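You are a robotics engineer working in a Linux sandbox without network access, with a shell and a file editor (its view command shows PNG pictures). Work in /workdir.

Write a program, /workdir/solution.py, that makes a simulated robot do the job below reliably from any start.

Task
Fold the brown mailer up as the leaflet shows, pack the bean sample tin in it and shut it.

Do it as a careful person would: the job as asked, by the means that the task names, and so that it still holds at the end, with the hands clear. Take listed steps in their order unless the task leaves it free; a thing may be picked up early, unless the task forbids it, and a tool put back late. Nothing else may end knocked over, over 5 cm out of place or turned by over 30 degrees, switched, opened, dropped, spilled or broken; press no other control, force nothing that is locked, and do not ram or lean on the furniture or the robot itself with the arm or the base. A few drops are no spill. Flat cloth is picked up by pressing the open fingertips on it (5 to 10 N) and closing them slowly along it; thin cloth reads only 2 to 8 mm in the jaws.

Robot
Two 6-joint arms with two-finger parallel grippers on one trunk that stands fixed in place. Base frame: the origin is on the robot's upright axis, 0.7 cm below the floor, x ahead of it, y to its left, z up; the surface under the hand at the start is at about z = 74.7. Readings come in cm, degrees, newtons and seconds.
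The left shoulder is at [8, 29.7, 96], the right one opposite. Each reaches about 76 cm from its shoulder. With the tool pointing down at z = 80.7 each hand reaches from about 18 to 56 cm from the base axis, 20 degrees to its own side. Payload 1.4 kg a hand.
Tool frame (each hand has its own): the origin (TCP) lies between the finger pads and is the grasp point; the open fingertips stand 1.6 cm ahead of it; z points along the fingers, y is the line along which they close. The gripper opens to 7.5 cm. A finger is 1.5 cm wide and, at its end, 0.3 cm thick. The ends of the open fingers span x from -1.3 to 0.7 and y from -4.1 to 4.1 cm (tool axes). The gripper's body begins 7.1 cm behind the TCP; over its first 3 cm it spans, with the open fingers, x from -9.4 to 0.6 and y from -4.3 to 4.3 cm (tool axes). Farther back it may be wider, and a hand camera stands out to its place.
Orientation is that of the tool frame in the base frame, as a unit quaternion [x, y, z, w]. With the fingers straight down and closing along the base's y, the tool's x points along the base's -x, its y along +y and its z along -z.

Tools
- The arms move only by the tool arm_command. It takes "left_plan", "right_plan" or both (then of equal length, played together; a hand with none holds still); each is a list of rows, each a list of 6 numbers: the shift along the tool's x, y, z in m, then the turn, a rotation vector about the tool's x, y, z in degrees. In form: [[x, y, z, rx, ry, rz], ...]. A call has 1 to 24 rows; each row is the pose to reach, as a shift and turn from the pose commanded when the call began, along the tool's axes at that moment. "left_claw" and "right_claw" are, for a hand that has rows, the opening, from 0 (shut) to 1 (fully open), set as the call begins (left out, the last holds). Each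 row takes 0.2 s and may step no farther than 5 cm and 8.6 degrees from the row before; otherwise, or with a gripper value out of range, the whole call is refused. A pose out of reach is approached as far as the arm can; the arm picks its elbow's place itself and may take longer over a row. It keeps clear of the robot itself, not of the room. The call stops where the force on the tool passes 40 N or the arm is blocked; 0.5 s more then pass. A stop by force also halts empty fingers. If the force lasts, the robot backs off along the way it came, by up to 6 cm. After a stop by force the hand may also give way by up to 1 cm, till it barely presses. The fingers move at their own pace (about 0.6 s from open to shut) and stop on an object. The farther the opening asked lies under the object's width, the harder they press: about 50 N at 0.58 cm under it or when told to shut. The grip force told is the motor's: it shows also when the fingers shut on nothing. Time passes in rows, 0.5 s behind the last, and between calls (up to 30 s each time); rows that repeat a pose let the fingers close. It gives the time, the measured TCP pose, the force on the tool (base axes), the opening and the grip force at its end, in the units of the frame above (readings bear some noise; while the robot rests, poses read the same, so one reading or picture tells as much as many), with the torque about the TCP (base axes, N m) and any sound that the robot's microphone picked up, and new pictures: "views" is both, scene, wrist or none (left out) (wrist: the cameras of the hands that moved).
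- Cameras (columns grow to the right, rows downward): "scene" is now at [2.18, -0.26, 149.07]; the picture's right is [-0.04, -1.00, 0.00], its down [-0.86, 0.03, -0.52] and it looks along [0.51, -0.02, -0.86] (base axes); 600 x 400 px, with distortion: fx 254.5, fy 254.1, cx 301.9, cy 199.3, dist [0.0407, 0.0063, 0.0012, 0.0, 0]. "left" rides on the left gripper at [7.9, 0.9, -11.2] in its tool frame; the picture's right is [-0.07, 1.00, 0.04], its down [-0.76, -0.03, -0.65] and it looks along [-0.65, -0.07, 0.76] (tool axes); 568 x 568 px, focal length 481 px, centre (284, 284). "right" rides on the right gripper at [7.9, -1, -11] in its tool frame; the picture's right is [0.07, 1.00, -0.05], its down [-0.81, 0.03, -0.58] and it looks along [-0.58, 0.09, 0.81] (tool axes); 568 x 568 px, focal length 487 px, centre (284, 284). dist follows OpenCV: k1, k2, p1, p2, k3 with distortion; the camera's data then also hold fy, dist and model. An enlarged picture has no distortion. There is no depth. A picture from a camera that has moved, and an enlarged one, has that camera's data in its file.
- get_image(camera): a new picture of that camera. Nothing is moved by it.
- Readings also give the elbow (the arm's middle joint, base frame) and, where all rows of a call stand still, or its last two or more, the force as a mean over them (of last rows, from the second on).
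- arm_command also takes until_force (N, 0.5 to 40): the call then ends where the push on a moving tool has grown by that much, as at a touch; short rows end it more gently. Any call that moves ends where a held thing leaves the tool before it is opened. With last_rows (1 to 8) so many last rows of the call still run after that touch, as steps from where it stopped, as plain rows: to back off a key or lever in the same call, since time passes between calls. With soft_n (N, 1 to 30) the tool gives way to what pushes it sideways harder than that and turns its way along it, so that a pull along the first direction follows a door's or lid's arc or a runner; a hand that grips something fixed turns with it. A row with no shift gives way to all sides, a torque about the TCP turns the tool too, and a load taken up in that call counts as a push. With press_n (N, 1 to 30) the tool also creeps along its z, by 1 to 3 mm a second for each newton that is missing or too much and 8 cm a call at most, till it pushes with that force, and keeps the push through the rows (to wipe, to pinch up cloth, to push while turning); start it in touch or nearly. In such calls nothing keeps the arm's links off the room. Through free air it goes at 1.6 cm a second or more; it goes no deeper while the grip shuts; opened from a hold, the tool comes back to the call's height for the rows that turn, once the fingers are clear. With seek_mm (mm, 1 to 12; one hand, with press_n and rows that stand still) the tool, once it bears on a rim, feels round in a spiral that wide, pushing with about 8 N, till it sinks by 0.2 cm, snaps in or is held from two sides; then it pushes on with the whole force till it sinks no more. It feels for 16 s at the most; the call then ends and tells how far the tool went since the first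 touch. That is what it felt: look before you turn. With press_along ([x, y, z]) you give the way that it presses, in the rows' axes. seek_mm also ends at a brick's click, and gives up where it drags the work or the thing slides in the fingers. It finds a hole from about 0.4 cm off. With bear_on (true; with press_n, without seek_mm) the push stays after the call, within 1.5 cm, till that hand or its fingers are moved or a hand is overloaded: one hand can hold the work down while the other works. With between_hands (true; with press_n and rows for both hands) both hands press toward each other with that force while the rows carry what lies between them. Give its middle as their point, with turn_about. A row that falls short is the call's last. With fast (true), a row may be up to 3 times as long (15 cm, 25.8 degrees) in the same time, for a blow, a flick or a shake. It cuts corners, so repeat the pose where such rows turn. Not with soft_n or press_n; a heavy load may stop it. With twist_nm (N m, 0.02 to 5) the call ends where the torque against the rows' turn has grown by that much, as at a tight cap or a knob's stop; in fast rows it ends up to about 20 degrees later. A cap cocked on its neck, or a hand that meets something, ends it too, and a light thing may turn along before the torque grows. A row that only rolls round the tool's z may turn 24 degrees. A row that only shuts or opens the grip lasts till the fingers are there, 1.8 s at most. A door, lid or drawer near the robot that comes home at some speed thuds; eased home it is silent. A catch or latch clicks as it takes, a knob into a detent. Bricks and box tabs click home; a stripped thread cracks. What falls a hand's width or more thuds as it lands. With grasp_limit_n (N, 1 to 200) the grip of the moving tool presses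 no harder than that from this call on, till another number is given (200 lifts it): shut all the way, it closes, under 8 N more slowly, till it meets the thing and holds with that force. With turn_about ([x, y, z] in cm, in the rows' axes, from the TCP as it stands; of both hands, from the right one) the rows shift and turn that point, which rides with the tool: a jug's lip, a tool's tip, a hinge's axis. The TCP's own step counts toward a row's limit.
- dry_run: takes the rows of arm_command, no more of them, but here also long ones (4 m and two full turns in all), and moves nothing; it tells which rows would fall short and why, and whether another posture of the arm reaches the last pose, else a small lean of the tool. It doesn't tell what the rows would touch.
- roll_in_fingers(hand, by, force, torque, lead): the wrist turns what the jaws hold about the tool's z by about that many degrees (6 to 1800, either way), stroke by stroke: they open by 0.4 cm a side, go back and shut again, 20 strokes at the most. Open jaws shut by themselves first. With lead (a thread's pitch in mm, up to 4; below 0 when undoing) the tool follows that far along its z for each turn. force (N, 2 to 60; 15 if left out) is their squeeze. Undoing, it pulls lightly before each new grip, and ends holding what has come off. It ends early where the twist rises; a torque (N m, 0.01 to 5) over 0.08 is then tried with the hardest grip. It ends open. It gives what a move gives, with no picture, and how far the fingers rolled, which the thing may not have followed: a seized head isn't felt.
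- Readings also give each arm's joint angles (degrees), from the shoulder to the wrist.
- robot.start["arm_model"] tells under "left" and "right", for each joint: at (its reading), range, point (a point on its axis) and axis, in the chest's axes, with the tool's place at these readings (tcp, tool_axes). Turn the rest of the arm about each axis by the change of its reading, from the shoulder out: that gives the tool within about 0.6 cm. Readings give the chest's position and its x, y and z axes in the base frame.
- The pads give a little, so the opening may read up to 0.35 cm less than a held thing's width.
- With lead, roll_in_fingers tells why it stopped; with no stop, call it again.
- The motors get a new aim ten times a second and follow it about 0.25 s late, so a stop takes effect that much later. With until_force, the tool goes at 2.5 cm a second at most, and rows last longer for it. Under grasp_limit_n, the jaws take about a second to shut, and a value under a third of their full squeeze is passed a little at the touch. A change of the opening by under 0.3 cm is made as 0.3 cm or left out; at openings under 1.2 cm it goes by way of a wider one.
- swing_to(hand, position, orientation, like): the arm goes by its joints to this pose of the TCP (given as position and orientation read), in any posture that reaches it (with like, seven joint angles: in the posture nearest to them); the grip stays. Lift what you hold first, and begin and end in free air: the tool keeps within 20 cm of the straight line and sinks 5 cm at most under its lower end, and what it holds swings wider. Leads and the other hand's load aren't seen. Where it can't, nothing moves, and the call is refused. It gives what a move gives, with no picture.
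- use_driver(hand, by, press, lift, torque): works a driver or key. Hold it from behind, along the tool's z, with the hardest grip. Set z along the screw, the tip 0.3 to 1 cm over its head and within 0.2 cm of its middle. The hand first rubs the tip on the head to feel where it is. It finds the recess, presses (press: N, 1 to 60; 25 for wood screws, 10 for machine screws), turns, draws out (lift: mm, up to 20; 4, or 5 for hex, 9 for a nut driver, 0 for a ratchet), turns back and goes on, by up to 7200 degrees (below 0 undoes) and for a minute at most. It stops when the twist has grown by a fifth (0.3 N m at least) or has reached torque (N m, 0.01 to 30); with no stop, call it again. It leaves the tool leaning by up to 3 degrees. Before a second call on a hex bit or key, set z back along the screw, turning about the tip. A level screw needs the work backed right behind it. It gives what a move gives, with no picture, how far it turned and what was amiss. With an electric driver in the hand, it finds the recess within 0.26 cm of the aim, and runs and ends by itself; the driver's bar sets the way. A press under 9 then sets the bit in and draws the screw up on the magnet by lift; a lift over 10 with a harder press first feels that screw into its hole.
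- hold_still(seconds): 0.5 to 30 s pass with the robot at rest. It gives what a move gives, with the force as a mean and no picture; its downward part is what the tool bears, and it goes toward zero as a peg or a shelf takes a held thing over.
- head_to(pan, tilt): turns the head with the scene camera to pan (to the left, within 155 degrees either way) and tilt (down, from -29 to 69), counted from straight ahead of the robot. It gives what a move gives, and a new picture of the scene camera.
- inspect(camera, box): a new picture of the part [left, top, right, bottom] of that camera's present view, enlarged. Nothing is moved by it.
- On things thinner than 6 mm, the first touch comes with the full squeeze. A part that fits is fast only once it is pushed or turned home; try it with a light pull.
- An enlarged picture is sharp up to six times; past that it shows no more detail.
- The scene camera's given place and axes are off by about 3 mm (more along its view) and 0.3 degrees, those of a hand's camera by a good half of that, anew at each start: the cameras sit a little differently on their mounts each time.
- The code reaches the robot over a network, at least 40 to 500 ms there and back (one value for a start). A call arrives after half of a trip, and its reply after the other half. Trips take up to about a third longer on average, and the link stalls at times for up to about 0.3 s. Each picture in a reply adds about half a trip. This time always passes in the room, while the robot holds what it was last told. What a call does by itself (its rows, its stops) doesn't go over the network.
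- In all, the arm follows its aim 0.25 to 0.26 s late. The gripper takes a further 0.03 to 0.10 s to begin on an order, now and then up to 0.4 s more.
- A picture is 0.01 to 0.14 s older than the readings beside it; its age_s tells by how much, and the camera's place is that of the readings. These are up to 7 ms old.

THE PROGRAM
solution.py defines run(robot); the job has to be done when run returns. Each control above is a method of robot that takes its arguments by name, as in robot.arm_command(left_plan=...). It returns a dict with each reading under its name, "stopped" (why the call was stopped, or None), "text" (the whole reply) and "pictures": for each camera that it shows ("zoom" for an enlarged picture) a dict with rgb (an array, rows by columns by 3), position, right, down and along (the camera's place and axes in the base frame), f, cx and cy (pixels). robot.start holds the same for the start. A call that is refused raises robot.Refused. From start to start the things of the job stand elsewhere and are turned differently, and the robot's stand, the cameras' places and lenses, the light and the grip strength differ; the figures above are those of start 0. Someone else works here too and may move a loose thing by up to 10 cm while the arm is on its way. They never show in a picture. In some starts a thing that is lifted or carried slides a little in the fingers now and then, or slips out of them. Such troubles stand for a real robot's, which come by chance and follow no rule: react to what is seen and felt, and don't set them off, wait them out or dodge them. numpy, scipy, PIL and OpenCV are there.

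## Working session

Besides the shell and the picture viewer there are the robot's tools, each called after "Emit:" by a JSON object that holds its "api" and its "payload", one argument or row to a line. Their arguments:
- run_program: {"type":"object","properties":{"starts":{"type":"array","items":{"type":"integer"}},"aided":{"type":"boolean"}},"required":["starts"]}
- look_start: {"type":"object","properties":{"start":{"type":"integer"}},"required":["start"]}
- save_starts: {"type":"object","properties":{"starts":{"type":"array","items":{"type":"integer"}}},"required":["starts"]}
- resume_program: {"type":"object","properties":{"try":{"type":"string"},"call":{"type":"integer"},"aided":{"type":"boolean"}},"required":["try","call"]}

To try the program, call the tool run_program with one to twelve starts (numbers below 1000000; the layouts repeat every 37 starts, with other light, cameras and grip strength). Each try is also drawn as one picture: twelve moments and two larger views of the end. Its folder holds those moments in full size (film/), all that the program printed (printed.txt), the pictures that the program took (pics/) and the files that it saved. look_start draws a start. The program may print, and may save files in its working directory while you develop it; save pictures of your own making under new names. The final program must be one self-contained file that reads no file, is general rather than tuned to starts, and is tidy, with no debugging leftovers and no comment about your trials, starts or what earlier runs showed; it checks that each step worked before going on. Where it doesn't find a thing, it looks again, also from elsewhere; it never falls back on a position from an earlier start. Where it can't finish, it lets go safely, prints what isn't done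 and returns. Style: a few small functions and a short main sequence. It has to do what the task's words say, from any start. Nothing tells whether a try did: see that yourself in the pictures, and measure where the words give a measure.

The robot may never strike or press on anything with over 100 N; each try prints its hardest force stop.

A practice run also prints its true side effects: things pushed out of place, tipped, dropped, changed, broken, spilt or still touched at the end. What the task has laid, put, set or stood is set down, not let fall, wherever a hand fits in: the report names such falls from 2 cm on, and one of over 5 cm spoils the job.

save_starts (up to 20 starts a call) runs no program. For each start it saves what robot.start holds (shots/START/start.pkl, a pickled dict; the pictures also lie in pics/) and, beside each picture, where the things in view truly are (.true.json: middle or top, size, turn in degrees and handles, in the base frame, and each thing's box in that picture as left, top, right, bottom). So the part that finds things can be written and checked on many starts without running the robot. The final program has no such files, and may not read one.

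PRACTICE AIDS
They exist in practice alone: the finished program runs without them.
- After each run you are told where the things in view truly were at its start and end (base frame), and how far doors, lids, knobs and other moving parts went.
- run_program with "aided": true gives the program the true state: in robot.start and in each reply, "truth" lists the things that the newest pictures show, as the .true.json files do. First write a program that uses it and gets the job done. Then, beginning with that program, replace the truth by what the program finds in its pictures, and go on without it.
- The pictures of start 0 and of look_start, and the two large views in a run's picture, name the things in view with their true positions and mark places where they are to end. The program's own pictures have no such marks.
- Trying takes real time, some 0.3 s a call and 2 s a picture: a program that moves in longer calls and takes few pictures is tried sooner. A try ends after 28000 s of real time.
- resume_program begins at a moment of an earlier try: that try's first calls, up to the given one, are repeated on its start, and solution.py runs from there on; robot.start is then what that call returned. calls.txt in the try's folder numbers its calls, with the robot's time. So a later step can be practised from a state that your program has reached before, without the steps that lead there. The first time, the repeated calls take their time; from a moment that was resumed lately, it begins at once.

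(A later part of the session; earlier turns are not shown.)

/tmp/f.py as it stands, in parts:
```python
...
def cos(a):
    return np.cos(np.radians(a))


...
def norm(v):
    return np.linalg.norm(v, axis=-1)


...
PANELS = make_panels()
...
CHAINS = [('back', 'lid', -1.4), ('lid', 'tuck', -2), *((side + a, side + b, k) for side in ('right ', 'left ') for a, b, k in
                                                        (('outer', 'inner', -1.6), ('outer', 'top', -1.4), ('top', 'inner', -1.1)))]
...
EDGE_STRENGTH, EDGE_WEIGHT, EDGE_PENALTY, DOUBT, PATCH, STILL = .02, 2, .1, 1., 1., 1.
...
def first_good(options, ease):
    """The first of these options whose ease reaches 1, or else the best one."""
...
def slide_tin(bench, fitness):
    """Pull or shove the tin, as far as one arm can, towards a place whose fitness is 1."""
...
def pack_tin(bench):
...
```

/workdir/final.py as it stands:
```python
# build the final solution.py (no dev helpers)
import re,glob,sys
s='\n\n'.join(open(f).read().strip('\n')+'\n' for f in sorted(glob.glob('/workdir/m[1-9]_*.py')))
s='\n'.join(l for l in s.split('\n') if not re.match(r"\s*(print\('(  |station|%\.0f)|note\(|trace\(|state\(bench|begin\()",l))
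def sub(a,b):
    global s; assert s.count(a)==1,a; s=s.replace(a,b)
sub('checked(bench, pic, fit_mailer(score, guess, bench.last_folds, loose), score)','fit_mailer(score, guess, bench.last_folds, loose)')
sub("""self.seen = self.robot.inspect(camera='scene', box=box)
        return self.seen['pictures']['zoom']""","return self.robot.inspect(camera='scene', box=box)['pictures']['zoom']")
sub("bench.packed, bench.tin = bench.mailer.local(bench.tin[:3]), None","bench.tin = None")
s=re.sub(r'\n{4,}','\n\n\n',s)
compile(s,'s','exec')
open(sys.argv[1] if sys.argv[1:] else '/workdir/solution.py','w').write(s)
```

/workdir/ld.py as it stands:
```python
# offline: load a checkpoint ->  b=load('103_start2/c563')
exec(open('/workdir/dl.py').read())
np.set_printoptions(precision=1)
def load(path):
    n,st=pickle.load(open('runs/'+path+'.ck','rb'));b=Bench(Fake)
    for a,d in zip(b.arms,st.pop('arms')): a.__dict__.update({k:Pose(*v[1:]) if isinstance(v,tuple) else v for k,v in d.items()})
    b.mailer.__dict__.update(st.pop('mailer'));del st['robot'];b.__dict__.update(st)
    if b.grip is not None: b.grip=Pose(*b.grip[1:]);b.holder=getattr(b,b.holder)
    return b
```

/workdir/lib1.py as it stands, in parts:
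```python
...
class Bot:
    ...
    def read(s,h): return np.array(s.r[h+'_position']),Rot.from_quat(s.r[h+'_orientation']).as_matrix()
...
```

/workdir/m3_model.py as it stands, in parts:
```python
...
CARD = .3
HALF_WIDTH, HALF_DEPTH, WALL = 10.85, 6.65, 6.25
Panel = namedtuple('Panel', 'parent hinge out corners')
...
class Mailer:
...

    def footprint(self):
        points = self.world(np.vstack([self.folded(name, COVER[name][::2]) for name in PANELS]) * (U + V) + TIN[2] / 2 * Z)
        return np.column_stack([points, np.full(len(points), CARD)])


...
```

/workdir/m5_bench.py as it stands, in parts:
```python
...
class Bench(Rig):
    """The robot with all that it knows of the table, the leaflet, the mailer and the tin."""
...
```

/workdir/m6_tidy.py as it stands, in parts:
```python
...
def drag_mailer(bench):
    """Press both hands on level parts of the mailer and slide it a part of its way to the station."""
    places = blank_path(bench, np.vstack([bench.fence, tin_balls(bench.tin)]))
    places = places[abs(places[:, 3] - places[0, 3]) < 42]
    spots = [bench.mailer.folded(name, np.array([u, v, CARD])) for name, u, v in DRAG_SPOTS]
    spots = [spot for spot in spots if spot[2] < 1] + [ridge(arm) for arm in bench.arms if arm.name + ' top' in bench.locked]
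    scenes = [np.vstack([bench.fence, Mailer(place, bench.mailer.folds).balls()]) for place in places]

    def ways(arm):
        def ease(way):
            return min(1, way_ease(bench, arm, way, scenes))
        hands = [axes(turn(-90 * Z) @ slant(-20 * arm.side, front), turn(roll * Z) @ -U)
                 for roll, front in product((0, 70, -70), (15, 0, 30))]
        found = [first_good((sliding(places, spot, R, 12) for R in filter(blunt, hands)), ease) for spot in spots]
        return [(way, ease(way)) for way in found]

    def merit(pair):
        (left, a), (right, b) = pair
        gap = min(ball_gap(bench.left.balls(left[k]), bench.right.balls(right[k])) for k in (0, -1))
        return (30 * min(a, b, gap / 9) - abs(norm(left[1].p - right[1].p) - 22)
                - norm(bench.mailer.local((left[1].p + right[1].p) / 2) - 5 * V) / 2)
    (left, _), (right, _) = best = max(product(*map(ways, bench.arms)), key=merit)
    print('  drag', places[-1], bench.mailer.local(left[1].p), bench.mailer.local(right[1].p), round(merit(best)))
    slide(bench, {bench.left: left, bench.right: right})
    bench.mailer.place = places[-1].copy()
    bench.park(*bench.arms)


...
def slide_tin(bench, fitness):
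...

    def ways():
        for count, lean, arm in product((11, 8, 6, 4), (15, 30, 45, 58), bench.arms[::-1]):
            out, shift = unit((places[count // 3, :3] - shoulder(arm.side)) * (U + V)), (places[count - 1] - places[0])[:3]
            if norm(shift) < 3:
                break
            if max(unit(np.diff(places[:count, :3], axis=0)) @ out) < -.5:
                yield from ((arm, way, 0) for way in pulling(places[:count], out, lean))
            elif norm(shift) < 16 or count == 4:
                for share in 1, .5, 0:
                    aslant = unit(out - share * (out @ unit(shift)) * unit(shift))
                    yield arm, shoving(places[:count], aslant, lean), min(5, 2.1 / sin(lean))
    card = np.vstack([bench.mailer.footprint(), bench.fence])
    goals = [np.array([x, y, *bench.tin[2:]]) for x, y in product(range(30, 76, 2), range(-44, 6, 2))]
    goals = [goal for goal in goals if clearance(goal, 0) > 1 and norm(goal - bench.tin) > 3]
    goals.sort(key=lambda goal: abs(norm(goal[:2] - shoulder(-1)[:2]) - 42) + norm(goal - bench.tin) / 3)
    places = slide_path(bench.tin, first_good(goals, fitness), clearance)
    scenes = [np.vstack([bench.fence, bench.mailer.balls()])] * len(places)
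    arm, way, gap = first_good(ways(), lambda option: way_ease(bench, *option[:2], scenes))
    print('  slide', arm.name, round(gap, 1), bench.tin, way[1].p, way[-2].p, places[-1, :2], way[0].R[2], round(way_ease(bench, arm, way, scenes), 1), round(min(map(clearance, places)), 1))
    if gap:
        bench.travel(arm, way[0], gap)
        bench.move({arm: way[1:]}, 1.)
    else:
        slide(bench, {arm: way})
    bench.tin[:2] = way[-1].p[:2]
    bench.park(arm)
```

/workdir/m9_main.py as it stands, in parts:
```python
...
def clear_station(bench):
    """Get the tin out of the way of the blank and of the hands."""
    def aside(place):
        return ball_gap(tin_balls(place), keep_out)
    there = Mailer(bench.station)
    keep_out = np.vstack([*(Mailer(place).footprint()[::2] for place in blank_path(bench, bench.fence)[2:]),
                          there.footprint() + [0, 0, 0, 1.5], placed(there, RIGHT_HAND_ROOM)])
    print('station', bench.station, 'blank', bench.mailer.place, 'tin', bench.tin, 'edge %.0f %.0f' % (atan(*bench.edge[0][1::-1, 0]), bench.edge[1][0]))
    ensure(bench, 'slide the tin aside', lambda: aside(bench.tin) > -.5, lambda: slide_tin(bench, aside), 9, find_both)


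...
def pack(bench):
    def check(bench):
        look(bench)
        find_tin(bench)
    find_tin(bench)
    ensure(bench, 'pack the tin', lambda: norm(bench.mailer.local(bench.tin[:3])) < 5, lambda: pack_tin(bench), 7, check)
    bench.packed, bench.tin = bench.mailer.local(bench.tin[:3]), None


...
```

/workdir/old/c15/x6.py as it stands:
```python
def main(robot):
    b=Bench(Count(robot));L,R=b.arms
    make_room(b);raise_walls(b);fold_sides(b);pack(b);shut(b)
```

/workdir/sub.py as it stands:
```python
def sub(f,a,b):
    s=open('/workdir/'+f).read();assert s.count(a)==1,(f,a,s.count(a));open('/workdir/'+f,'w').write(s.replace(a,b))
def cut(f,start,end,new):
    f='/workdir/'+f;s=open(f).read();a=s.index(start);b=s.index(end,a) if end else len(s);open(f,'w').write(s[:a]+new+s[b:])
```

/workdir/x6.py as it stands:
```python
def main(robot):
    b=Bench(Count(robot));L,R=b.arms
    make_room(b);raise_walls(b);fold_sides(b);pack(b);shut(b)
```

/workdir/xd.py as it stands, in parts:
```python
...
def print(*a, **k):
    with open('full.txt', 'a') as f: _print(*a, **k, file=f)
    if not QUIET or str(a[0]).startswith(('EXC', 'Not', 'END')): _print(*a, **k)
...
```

```bash
cd /workdir && cat runs/117_start78/full.txt | cut -c1-200; cat m4_wision.py; for d in runs/114_*; do echo "${d##*_}: $(grep '^##' $d/full.txt | sed 's/^## [0-9]* //; s/ [0-9]*s$//; s/ the / /' | uniq -c | awk '$1>1{printf "%s; ", $0}' | sed 's/  */ /g')"; done
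```

```text
from 114_start78/c582 0.18162277660171378
## 584 pack the tin 2s
  tin [ 60.2 -33.5  74.1 121.3] [ 60.1 -33.5  74.1 121. ]
   598 put 5.47 r tip [-0.6 -0.5  1.7] err [ 0.4 -0.5  0.1] m57 
  LOOK 0 moved [ 0.1 -0.1  0.1] front=89  | vision 719 [-0.1  0.  -0.1] 
END [-0.9 -0.3  0. ]
END wrist [-1.  -0.2  0. ] 613
END 61s

NAMES = list(PANELS)
CHAINS = [('back', 'lid', -1.4), ('lid', 'tuck', -2), *((side + a, side + b, k) for side in ('right ', 'left ') for a, b, k in
                                                        (('outer', 'inner', -1.6), ('outer', 'top', -1.4), ('top', 'inner', -1.1)))]
SPRING = {'front': -38, 'back': -18, 'lid': -50, 'tuck': -30, 'outer': -40, 'top': -42, 'inner': -33}


def make_rim_pieces():
    """The ends of short pieces of all panels' rims, and the panel that each belongs to."""
    rims = [rim_points(panel.corners) for panel in PANELS.values()]
    return (np.concatenate([np.stack([rim, np.roll(rim, -1, 0)], 1) for rim in rims]),
            np.repeat(range(len(rims)), list(map(len, rims))))


RIM_PIECES, RIM_OWNERS = make_rim_pieces()


def in_sight(points, eye, R, t):
    """Which points no panel hides from the eye, with the panels turned by R and shifted by t."""
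    points, eye = (points - t[:, None]) @ R, (eye - t[:, None]) @ R
    share = points[..., 2:] - CARD / 2
    share /= points[..., 2:] - eye[..., 2:]
    cells = np.int32(np.clip(points[..., :2] + share * (eye - points)[..., :2] + 40, 0, 79) * 25)
    hit = BLANK_MAP[cells[..., 1], cells[..., 0]] == np.arange(len(R))[:, None] + 1
    return ~(hit & (share[..., 0] > .005)).any(0)


def chroma(pic):
    light = np.log(blur(pic['rgb'], .8) + 2)
    return light[..., :1] - light[..., 1:]


def learn_palette(pic, blank):
    """The hues of the flat blank and of the table round it."""
    distance, hues = blank_distance(blank.local(PLAN)), chroma({'rgb': from_above(pic, blank.place[2])})
    return np.median(hues[distance < -1], 0), np.median(hues[abs(distance - 2) < 1], 0)


def likeness(pic, palette, arms):
    """A function that tells, in cm2, how well a mailer's outline and edges agree with this picture, around the arms."""
    free = np.ones(pic['rgb'].shape[:2], np.float32)
    for *centre, radius in arms:
        depth = (centre - pic['position']) @ pic['along']
        cv2.circle(free, np.int32(project(pic, np.array(centre))), int((radius + .8) * pic['f'] / depth), 0, -1)
    light = np.log(blur(pic['rgb'][..., 0], .8) + 6)
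    card = np.float32(np.clip(5 * ((chroma(pic) - palette[1]) / (palette[0] - palette[1])).min(-1) - 2.5, -1, 1)) * free
    inside = signed_distance((blur(card, 1) > -.3) & (free > 0)) < -4
    down, across = np.gradient(light) * inside
    edges = np.sqrt([blur((cos(a) * down - sin(a) * across) ** 2, 1) for a in range(0, 180, 30)])
    edges = np.tanh((edges - [blur(edge, 5) for edge in edges] - np.median(edges[:, inside])).clip(0) / EDGE_STRENGTH)
    edges = ((edges - EDGE_PENALTY) * inside).reshape(6, -1)
    shade, brown = light[::3, ::3], card[::3, ::3] > 0

    def score(mailer):
        R, t = mailer.frames()
        eye = mailer.local(pic['position'])
        ends = RIM_PIECES @ R[RIM_OWNERS].transpose(0, 2, 1) + t[RIM_OWNERS, None]
        skin = CARD / 2 * R[RIM_OWNERS, :, 2]
        a, b, *faces = np.int32(16 * project(pic, mailer.world(np.array([*ends.swapaxes(0, 1), ends[:, 0] + skin,
                                                                          ends[:, 0] - skin]))))
        panels, lines = np.zeros((2, *card.shape), np.uint8)
        nearness = np.bincount(RIM_OWNERS, ends[:, 0] @ (eye + 150 * Z)) / np.bincount(RIM_OWNERS)
        for k, face in product(nearness.argsort().tolist(), faces):
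            cv2.fillPoly(panels, [face[RIM_OWNERS == k]], k + 1, shift=4)
        outline = cv2.mean(card, panels)[0] * cv2.countNonZero(panels) - 9 * card[::3, ::3][(panels[::3, ::3] == 1) & ~brown].sum()
        count, total, squares = (np.bincount(panels[::3, ::3][brown], shade[brown] ** n)[1:] for n in range(3))
        patchiness = 9 * (squares - total ** 2 / np.maximum(count, 1)).sum()
        slopes, seen = np.round(atan(*(b - a).T[::-1]) / 30) % 6, in_sight(ends.mean(1), eye, R, t)
        for k in range(6):
            cv2.polylines(lines, np.stack([a, b], 1)[seen & (slopes == k)], False, k + 1, 2, shift=4)
        drawn = np.flatnonzero(lines > 0)
        pixels = outline - PATCH * patchiness + EDGE_WEIGHT * edges[lines.flat[drawn] - 1, drawn].sum()
        return pixels * (85 / pic['f']) ** 2 + 3 * ends[..., 2].clip(max=0).sum()
    return score


EDGE_STRENGTH, EDGE_WEIGHT, EDGE_PENALTY, DOUBT, PATCH, STILL = .02, 2, .1, 1., 1., 1.


def fit_mailer(score, guess, before, loose):
    """The mailer that scores best, by its place and its loose creases: as guessed, as before, sprung back or near these."""
    def changed(x):
        return Mailer(guess.place + [x[0] / 6, x[1] / 6, 0, x[2] / 2],
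                      {**guess.folds, **{name: guess.folds[name] + by for name, by in zip(loose, x[3:])}})

    def merit(x):
        mailer = changed(x)
        if not -30 < min(mailer.folds.values()) <= max(mailer.folds.values()) < 120:
            return -np.inf
        surprise = np.min([abs(x), abs(x - undone) + 2, abs(x - sprung) + 2], 0)
        return score(mailer) - DOUBT * np.log1p(surprise / 4) @ (1 + STILL * (abs(undone) + abs(sprung) < 5))

    def climb(x, stages):
        best = merit(x)
        for step, count, some in stages:
            for way in some:
                best, x = max([(best, x)] + [(merit(x + k * step * way), x + k * step * way)
                                             for k in range(-count, count + 1) if k], key=lambda pair: pair[0])
        return best, x
    ways = list(np.eye(3 + len(loose)))
    ways += [ways[3 + loose.index(a)] + k * ways[3 + loose.index(b)] for a, b, k in CHAINS if a in loose and b in loose]
    undone = np.r_[NIL, [before[name] - guess.folds[name] for name in loose]]
    sprung = np.r_[NIL, [SPRING.get(name.split()[-1], 0) * (guess.folds[name] == 90) for name in loose]]
    starts = [climb(x, [(9, 6, ways[:3])] * 3 + [(2, 3, ways[:3])] * 2)[1]
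              for x in [0 * undone] + [x for x in (undone, sprung) if norm(x) > 8]]
    starts += [0 * undone] * int(norm(starts[0]) > 3)
    stages = [(4, 3, ways[3:]), (2, 2, ways), (5, 20, ways[3:]), (2, 3, ways), (4, 5, ways[3:]), (2, 2, ways)]
    _, x = max((climb(x, stages) for x in starts), key=lambda pair: pair[0])
    return changed(climb(x, [(1, 2, ways), (.5, 1, ways)] * 2)[1])
start39:  5 slide tin aside; 2 turn mailer to face the robot; 3 pack tin; 3 fold lid; 
start74:  2 slide tin aside; 2 turn mailer to face the robot; 3 fold lid; 
start75:  2 slide tin aside; 3 turn mailer to face the robot; 5 pack tin; 3 fold lid; 
start77:  2 turn mailer to face the robot; 3 fold lid; 
start78:  4 turn mailer to face the robot; 7 pack tin; 
start80:  2 calibrate left arm; 3 turn mailer to face the robot; 3 fold lid; 
start84:  3 slide tin aside; 2 turn mailer to face the robot; 3 fold lid; 
start85:  4 slide tin aside; 2 turn mailer to face the robot; 3 fold lid; 
start89:  2 slide tin aside; 2 turn mailer to face the robot; 3 fold lid; 
start91:  2 slide tin aside; 4 turn mailer to face the robot; 3 fold lid; 
start92:  5 turn mailer to face the robot; 3 fold lid; 
start93:  5 slide tin aside; 2 turn mailer to face the robot; 2 pack tin; 2 fold left wing; 3 fold lid; 
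```

```bash
cd /workdir && cat > e.py <<'E'
from sub import *
f='m4_wision.py'
sub(f,'''EDGE_STRENGTH, EDGE_WEIGHT, EDGE_PENALTY, DOUBT, PATCH, STILL = .02, 2, .1, 1., 1., 1.


''','')
sub(f,'/ EDGE_STRENGTH)','/ .02)');sub(f,'edges - EDGE_PENALTY','edges - .1');sub(f,'PATCH * patchiness + EDGE_WEIGHT *','patchiness + 2 *')
sub(f,'DOUBT * np.log1p(surprise / 4) @ (1 + STILL * (abs(undone) + abs(sprung) < 5))','np.log1p(surprise / 4) @ (1 + (abs(undone) + abs(sprung) < 5))')
sub(f,'''
NAMES = list(PANELS)
CHAINS''','''
# ---------------------------------------------------------------- seeing the folds

NAMES = list(PANELS)
# Pairs of creases whose turns make up for each other in a picture, in this ratio.
CHAINS''')
sub(f,'SPRING = {','# How far creases spring back when they are let go at a right angle.\nSPRING = {')
sub('m9_main.py','lambda: pack_tin(bench), 7, check','lambda: pack_tin(bench), 10, check')
sub('m9_main.py','lambda: slide_tin(bench, aside), 9, find_both','lambda: slide_tin(bench, aside), 10, find_both')
E
python e.py; python final.py /tmp/f.py; cat > unused.py <<'E'
import ast,re,collections
s=open('/tmp/f.py').read();t=ast.parse(s)
c=collections.Counter(re.findall(r'[A-Za-z_]\w*',s))
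for n in ast.walk(t):
    if isinstance(n,(ast.FunctionDef,ast.ClassDef)) and c[n.name]<2: print('unused def',n.name)
    if isinstance(n,ast.FunctionDef):
        st={x.id for x in ast.walk(n) if isinstance(x,ast.Name) and isinstance(x.ctx,ast.Store)}|{a.arg for a in n.args.args}
        ld={x.id for x in ast.walk(n) if isinstance(x,ast.Name) and isinstance(x.ctx,ast.Load)}
        if st-ld-{'_','self'}: print(n.name,st-ld-{'_','self'})
for n in t.body:
    if isinstance(n,(ast.Assign,ast.Import,ast.ImportFrom)):
        for x in ast.walk(n):
            k=x.id if isinstance(x,ast.Name) and isinstance(x.ctx,ast.Store) else (x.asname or x.name) if isinstance(x,ast.alias) else None
            if k and c[k]<2: print('unused',k)
import builtins
d={x.id for x in ast.walk(t) if isinstance(x,ast.Name) and isinstance(x.ctx,ast.Store)}|{x.arg for x in ast.walk(t) if isinstance(x,ast.arg)}|{x.name for x in ast.walk(t) if isinstance(x,(ast.FunctionDef,ast.ClassDef,ast.ExceptHandler))}|{x.asname or x.name for x in ast.walk(t) if isinstance(x,ast.alias)}|set(dir(builtins))
print('undefined',{x.id for x in ast.walk(t) if isinstance(x,ast.Name)}-d)
print('long',[(i+1,len(l)) for i,l in enumerate(s.split('\n')) if len(l)>130])
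print([l.strip() for l in s.split('\n') if 'print' in l and 'footprint' not in l])
E
python unused.py; sed -n 1,22p runs/114_start80/full.txt | cut -c1-120; ./ft 114 75 'pack the tin' 'wing' | head -24
```

```text
drag_mailer {'best'}
unused HALF_WIDTH
undefined set()
long [(636, 131), (669, 132), (731, 131), (1013, 133), (1503, 132), (1563, 132), (1581, 131), (1693, 144), (1708, 133), (1717, 132), (1729, 139), (1744, 132), (1758, 132)]
["print('While letting go:', trouble)", "print(f'Trying to {aim}: {trouble}')", "print('The tin is packed and the mailer is shut.')", 'print(f\'Not done ({trouble}): {", ".join(todo)}.\')']
## 9 calibrate the left arm 18s
  calibrated left [ 0.  0. -0. -0.]
## 31 calibrate the left arm 50s
  calibrated left [-0.  0. -0. -0.]
## 52 calibrate the right arm 82s
  calibrated right [ 0. -0. -0.  0.]
station [ 41.    2.   74.1 -90. ] blank [ 44.6  -0.9  74.1 -55. ] tin [ 63.4 -27.   74.1 135. ] edge 36 20
## 74 slide the tin aside 116s
  slide right 0 [ 63.4 -27.   74.1 135. ] [ 63.4 -27.   77.5] [ 56.  -32.   77.5] [ 56. -32.] [-0.1  0.5 -0.9] 2.2 1.5
## 85 turn the mailer to face the robot 133s
  drag [ 41.    2.   74.1 -90. ] [-7.   9.5  0.3] [14.  -0.   0.3] 27
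## 105 turn the mailer to face the robot 180s
  drag [ 41.    2.   74.1 -90. ] [-7.   9.5  0.3] [14.   0.   0.3] 27
## 124 turn the mailer to face the robot 218s
  drag [ 41.    2.   74.1 -90. ] [-14.    0.    0.3] [7.  9.5 0.3] 27
## 145 calibrate the left arm 260s
  calibrated left [ 0.  0. -0.  0.]
## 191 calibrate the right arm 323s
  calibrated right [-0. -0. -0. -0.]
## 235 raise the front and back wall 380s
bias [-0.6  0.2 -0.   0.1]
## 235 fold the left front ear 380s
## 583 pack the tin 2024s
 slide right 0 [69.7 -17.1 75.5 112.9] [69.7 -17.1 78.9] [56 -12 78.9] [56 -12] [-.4 .7 -.5] 1.0 2.3
 LOOK 19 moved [.3 .1 -0] 
## 600 pack the tin 2045s
 slide right 0 [67.3 -16.2 75.5 112.6] [67.3 -16.2 78.9] [56 -12 78.9] [56 -12] [-.4 .7 -.5] 1.2 2.3
 LOOK 20 moved [.3 .1 -.3] 
## 616 pack the tin 2066s
 slide right 0 [65.9 -15.7 75.5 113.2] [65.9 -15.7 78.9] [56 -12 78.9] [56 -12] [-.4 .7 -.5] 1.2 2.3
 LOOK 21 moved [.3 .1 -.3] 
## 632 pack the tin 2088s
 slide right 0 [64.1 -15 75.5 112.7] [64.1 -15 78.9] [56 -12 78.9] [56 -12] [-.4 .7 -.5] 1.2 2.3
 LOOK 22 moved [.3 .1 -.3] 
## 648 pack the tin 2108s
 tin [60.9 -13.9 75.5 111.8] [61.1 -14.2 75.5 111.8]
 659 put 5.60 r tip [-.7 -.4 1.9] err [.3 -.4 .3] m29 MOVED [.3 .1 -.2 -.2] 
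 LOOK 23 moved [-.1 0 -.3] front=89 
## 666 right wing 2143s
```

```bash
cd /workdir && cat > t9.py <<'E'
import re,glob,numpy as np,pickle
np.set_printoptions(precision=1,suppress=True)
for d in sorted(glob.glob('runs/11[034]_*')):
    L=open(d+'/full.txt').read().split('\n');o=[]
    for i,l in enumerate(L):
        if l.startswith('  slide'):
            A=[np.array(x.split(),float) for x in re.findall(r'\[(.*?)\]',l)]
            nx=[x for x in L[i+1:] if x.startswith('##')]
            if not nx: continue
            t=pickle.load(open(d+'/c%s.ck'%nx[0].split()[1],'rb'))[1]['tin']
            if t is None: continue
            gap=float(l.split()[2])
            if not gap: o.append('%s%.0f° %.0f/%.0f'%(l.split()[1][0],np.degrees(np.arccos(-A[4][2])),np.linalg.norm(t[:2]-A[0][:2]),np.linalg.norm(A[2][:2]-A[0][:2])))
    if o: print(d[5:],' | '.join(o))
E
python t9.py
```

```text
110_start1 r60° 4/14 | r46° 16/16
110_start11 r46° 30/31
110_start12 r46° 26/27
110_start13 r0° 17/17
110_start14 r46° 8/11
110_start2 r46° 15/15
110_start5 r26° 16/17
110_start9 r46° 27/27
113_start42 r26° 17/18
113_start46 r46° 8/8 | r60° 5/17
113_start47 r60° 3/8 | r46° 18/19
113_start49 r46° 28/29
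113_start50 r0° 15/16
113_start51 r60° 2/7 | r46° 5/6 | r26° 3/4
113_start53 r46° 7/8 | r26° 5/5
114_start39 r46° 7/7 | r26° 3/4
114_start75 r60° 3/15 | r60° 2/12 | r60° 2/11 | r60° 3/9
114_start77 r0° 6/6
114_start80 r26° 8/9
114_start84 r60° 5/8 | r46° 10/10
114_start93 r46° 8/8
```

```bash
cd /workdir && cat > e.py <<'E'
from sub import *
sub('m6_tidy.py','first_good(ways(), lambda','first_good(sorted(ways(), key=slippery), lambda')
sub('m6_tidy.py','''    def ways():
        for count''','''    def slippery(option):
        _, way, gap = option
        return not gap and way[0].R[2, 2] > -cos(50)

    def ways():
        for count''')
sub('m6_tidy.py','(left, _), (right, _) = best = max','(left, _), (right, _) = max')
sub('m6_tidy.py',', round(merit(best)))',')')
sub('m3_model.py','HALF_WIDTH, HALF_DEPTH, WALL = 10.85, 6.65, 6.25','HALF_DEPTH, WALL = 6.65, 6.25')
sub('m3_model.py','''])


    def footprint''','''])

    def footprint''')
E
python e.py; cat > t9.py <<'E'
exec(open('ld.py').read())
class Stop(Exception): pass
def stop(*a,**k): raise Stop
Bench.travel=stop
for c in 583,600,616,632:
    b=load('114_start75/c%d'%c)
    try: pack_tin(b)
    except Stop: pass
E
python t9.py
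```

```text
  slide right 0 [ 69.7 -17.1  75.5 112.9] [ 69.7 -17.1  78.9] [ 60.1 -13.5  78.9] [ 56. -12.] [-0.4 -0.6 -0.7] 1.1 2.3
  slide right 0 [ 67.3 -16.2  75.5 112.6] [ 67.3 -16.2  78.9] [ 59.4 -13.3  78.9] [ 56. -12.] [-0.1 -0.5 -0.9] 1.2 2.3
  slide right 0 [ 65.9 -15.7  75.5 113.2] [ 65.9 -15.7  78.9] [ 59.  -13.1  78.9] [ 56. -12.] [-0.2 -0.4 -0.9] 1.4 2.3
  slide right 0 [ 64.1 -15.   75.5 112.7] [ 64.1 -15.   78.9] [ 58.4 -12.9  78.9] [ 56. -12.] [-0.3 -0.4 -0.9] 1.2 2.3
```

```bash
cd /workdir && grep -il "someone\|was moved\|moved by" runs/*/printed.txt runs/*/calls.txt | head -3; grep -h "calibrated" runs/1[01]*/full.txt | awk '{gsub(/[\[\]]/," "); if ($3*$3+$4*$4>.1) print}' | head; grep -l "not where it was\|did not land\|slipped" runs/*/full.txt; ./ft 114 93 'left wing' 'hold the ridge' | head -14; ls runs/114_start93 | grep -v ck
```

```text
runs/101_start3/full.txt
runs/103_start2/full.txt
runs/107_start12/full.txt
runs/113_start47/full.txt
runs/114_start78/full.txt
## 648 left wing 2204s
 plan left wing [1.6 1.3 .9 .6 .4 .3 .2 .2 .1 .1 .1 .1 0 .5 2.2] [(60, 15, 20), (60, 15, 20), (60, 45, 60)]
 hold [2 -.5] [-.2 .4 -.9] [.4 -.8 -.5] -20 .6
 669 top l tip [-6.1 7.1 12.4] err [-.4 .5 .2] m18 back=85 lid=-34 Lwing=120 
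 LOOK 21 moved [0 0 .1] back=89 lid=-15 Lwing=61 
## 676 left wing 2295s
 plan left wing [.4 .3 .2 .1 .1 0 0 0 .4 2.2] [(75, 30, 40), (75, 30, 40), (45, 60, 60)]
 hold [2 -.5] [-.3 .2 -1] [.4 -.9 -.3] -20 .3
 691 top l tip [-5.9 7.8 12.3] err [-.2 .3 .1] m29 back=88 lid=-21 Lwing=160 
 LOOK 22 moved [0 0 .2] back=89 lid=-14 Lwing=91 
## 697 tuck 2357s
## 697 hold the ridge 2357s
calls.txt
film
film.png
full.txt
log.pkl
pics
printed.txt
shots.pkl
solution.py
```

```bash
cd /workdir && ./mk x6.py
```

```text
(no output)
```

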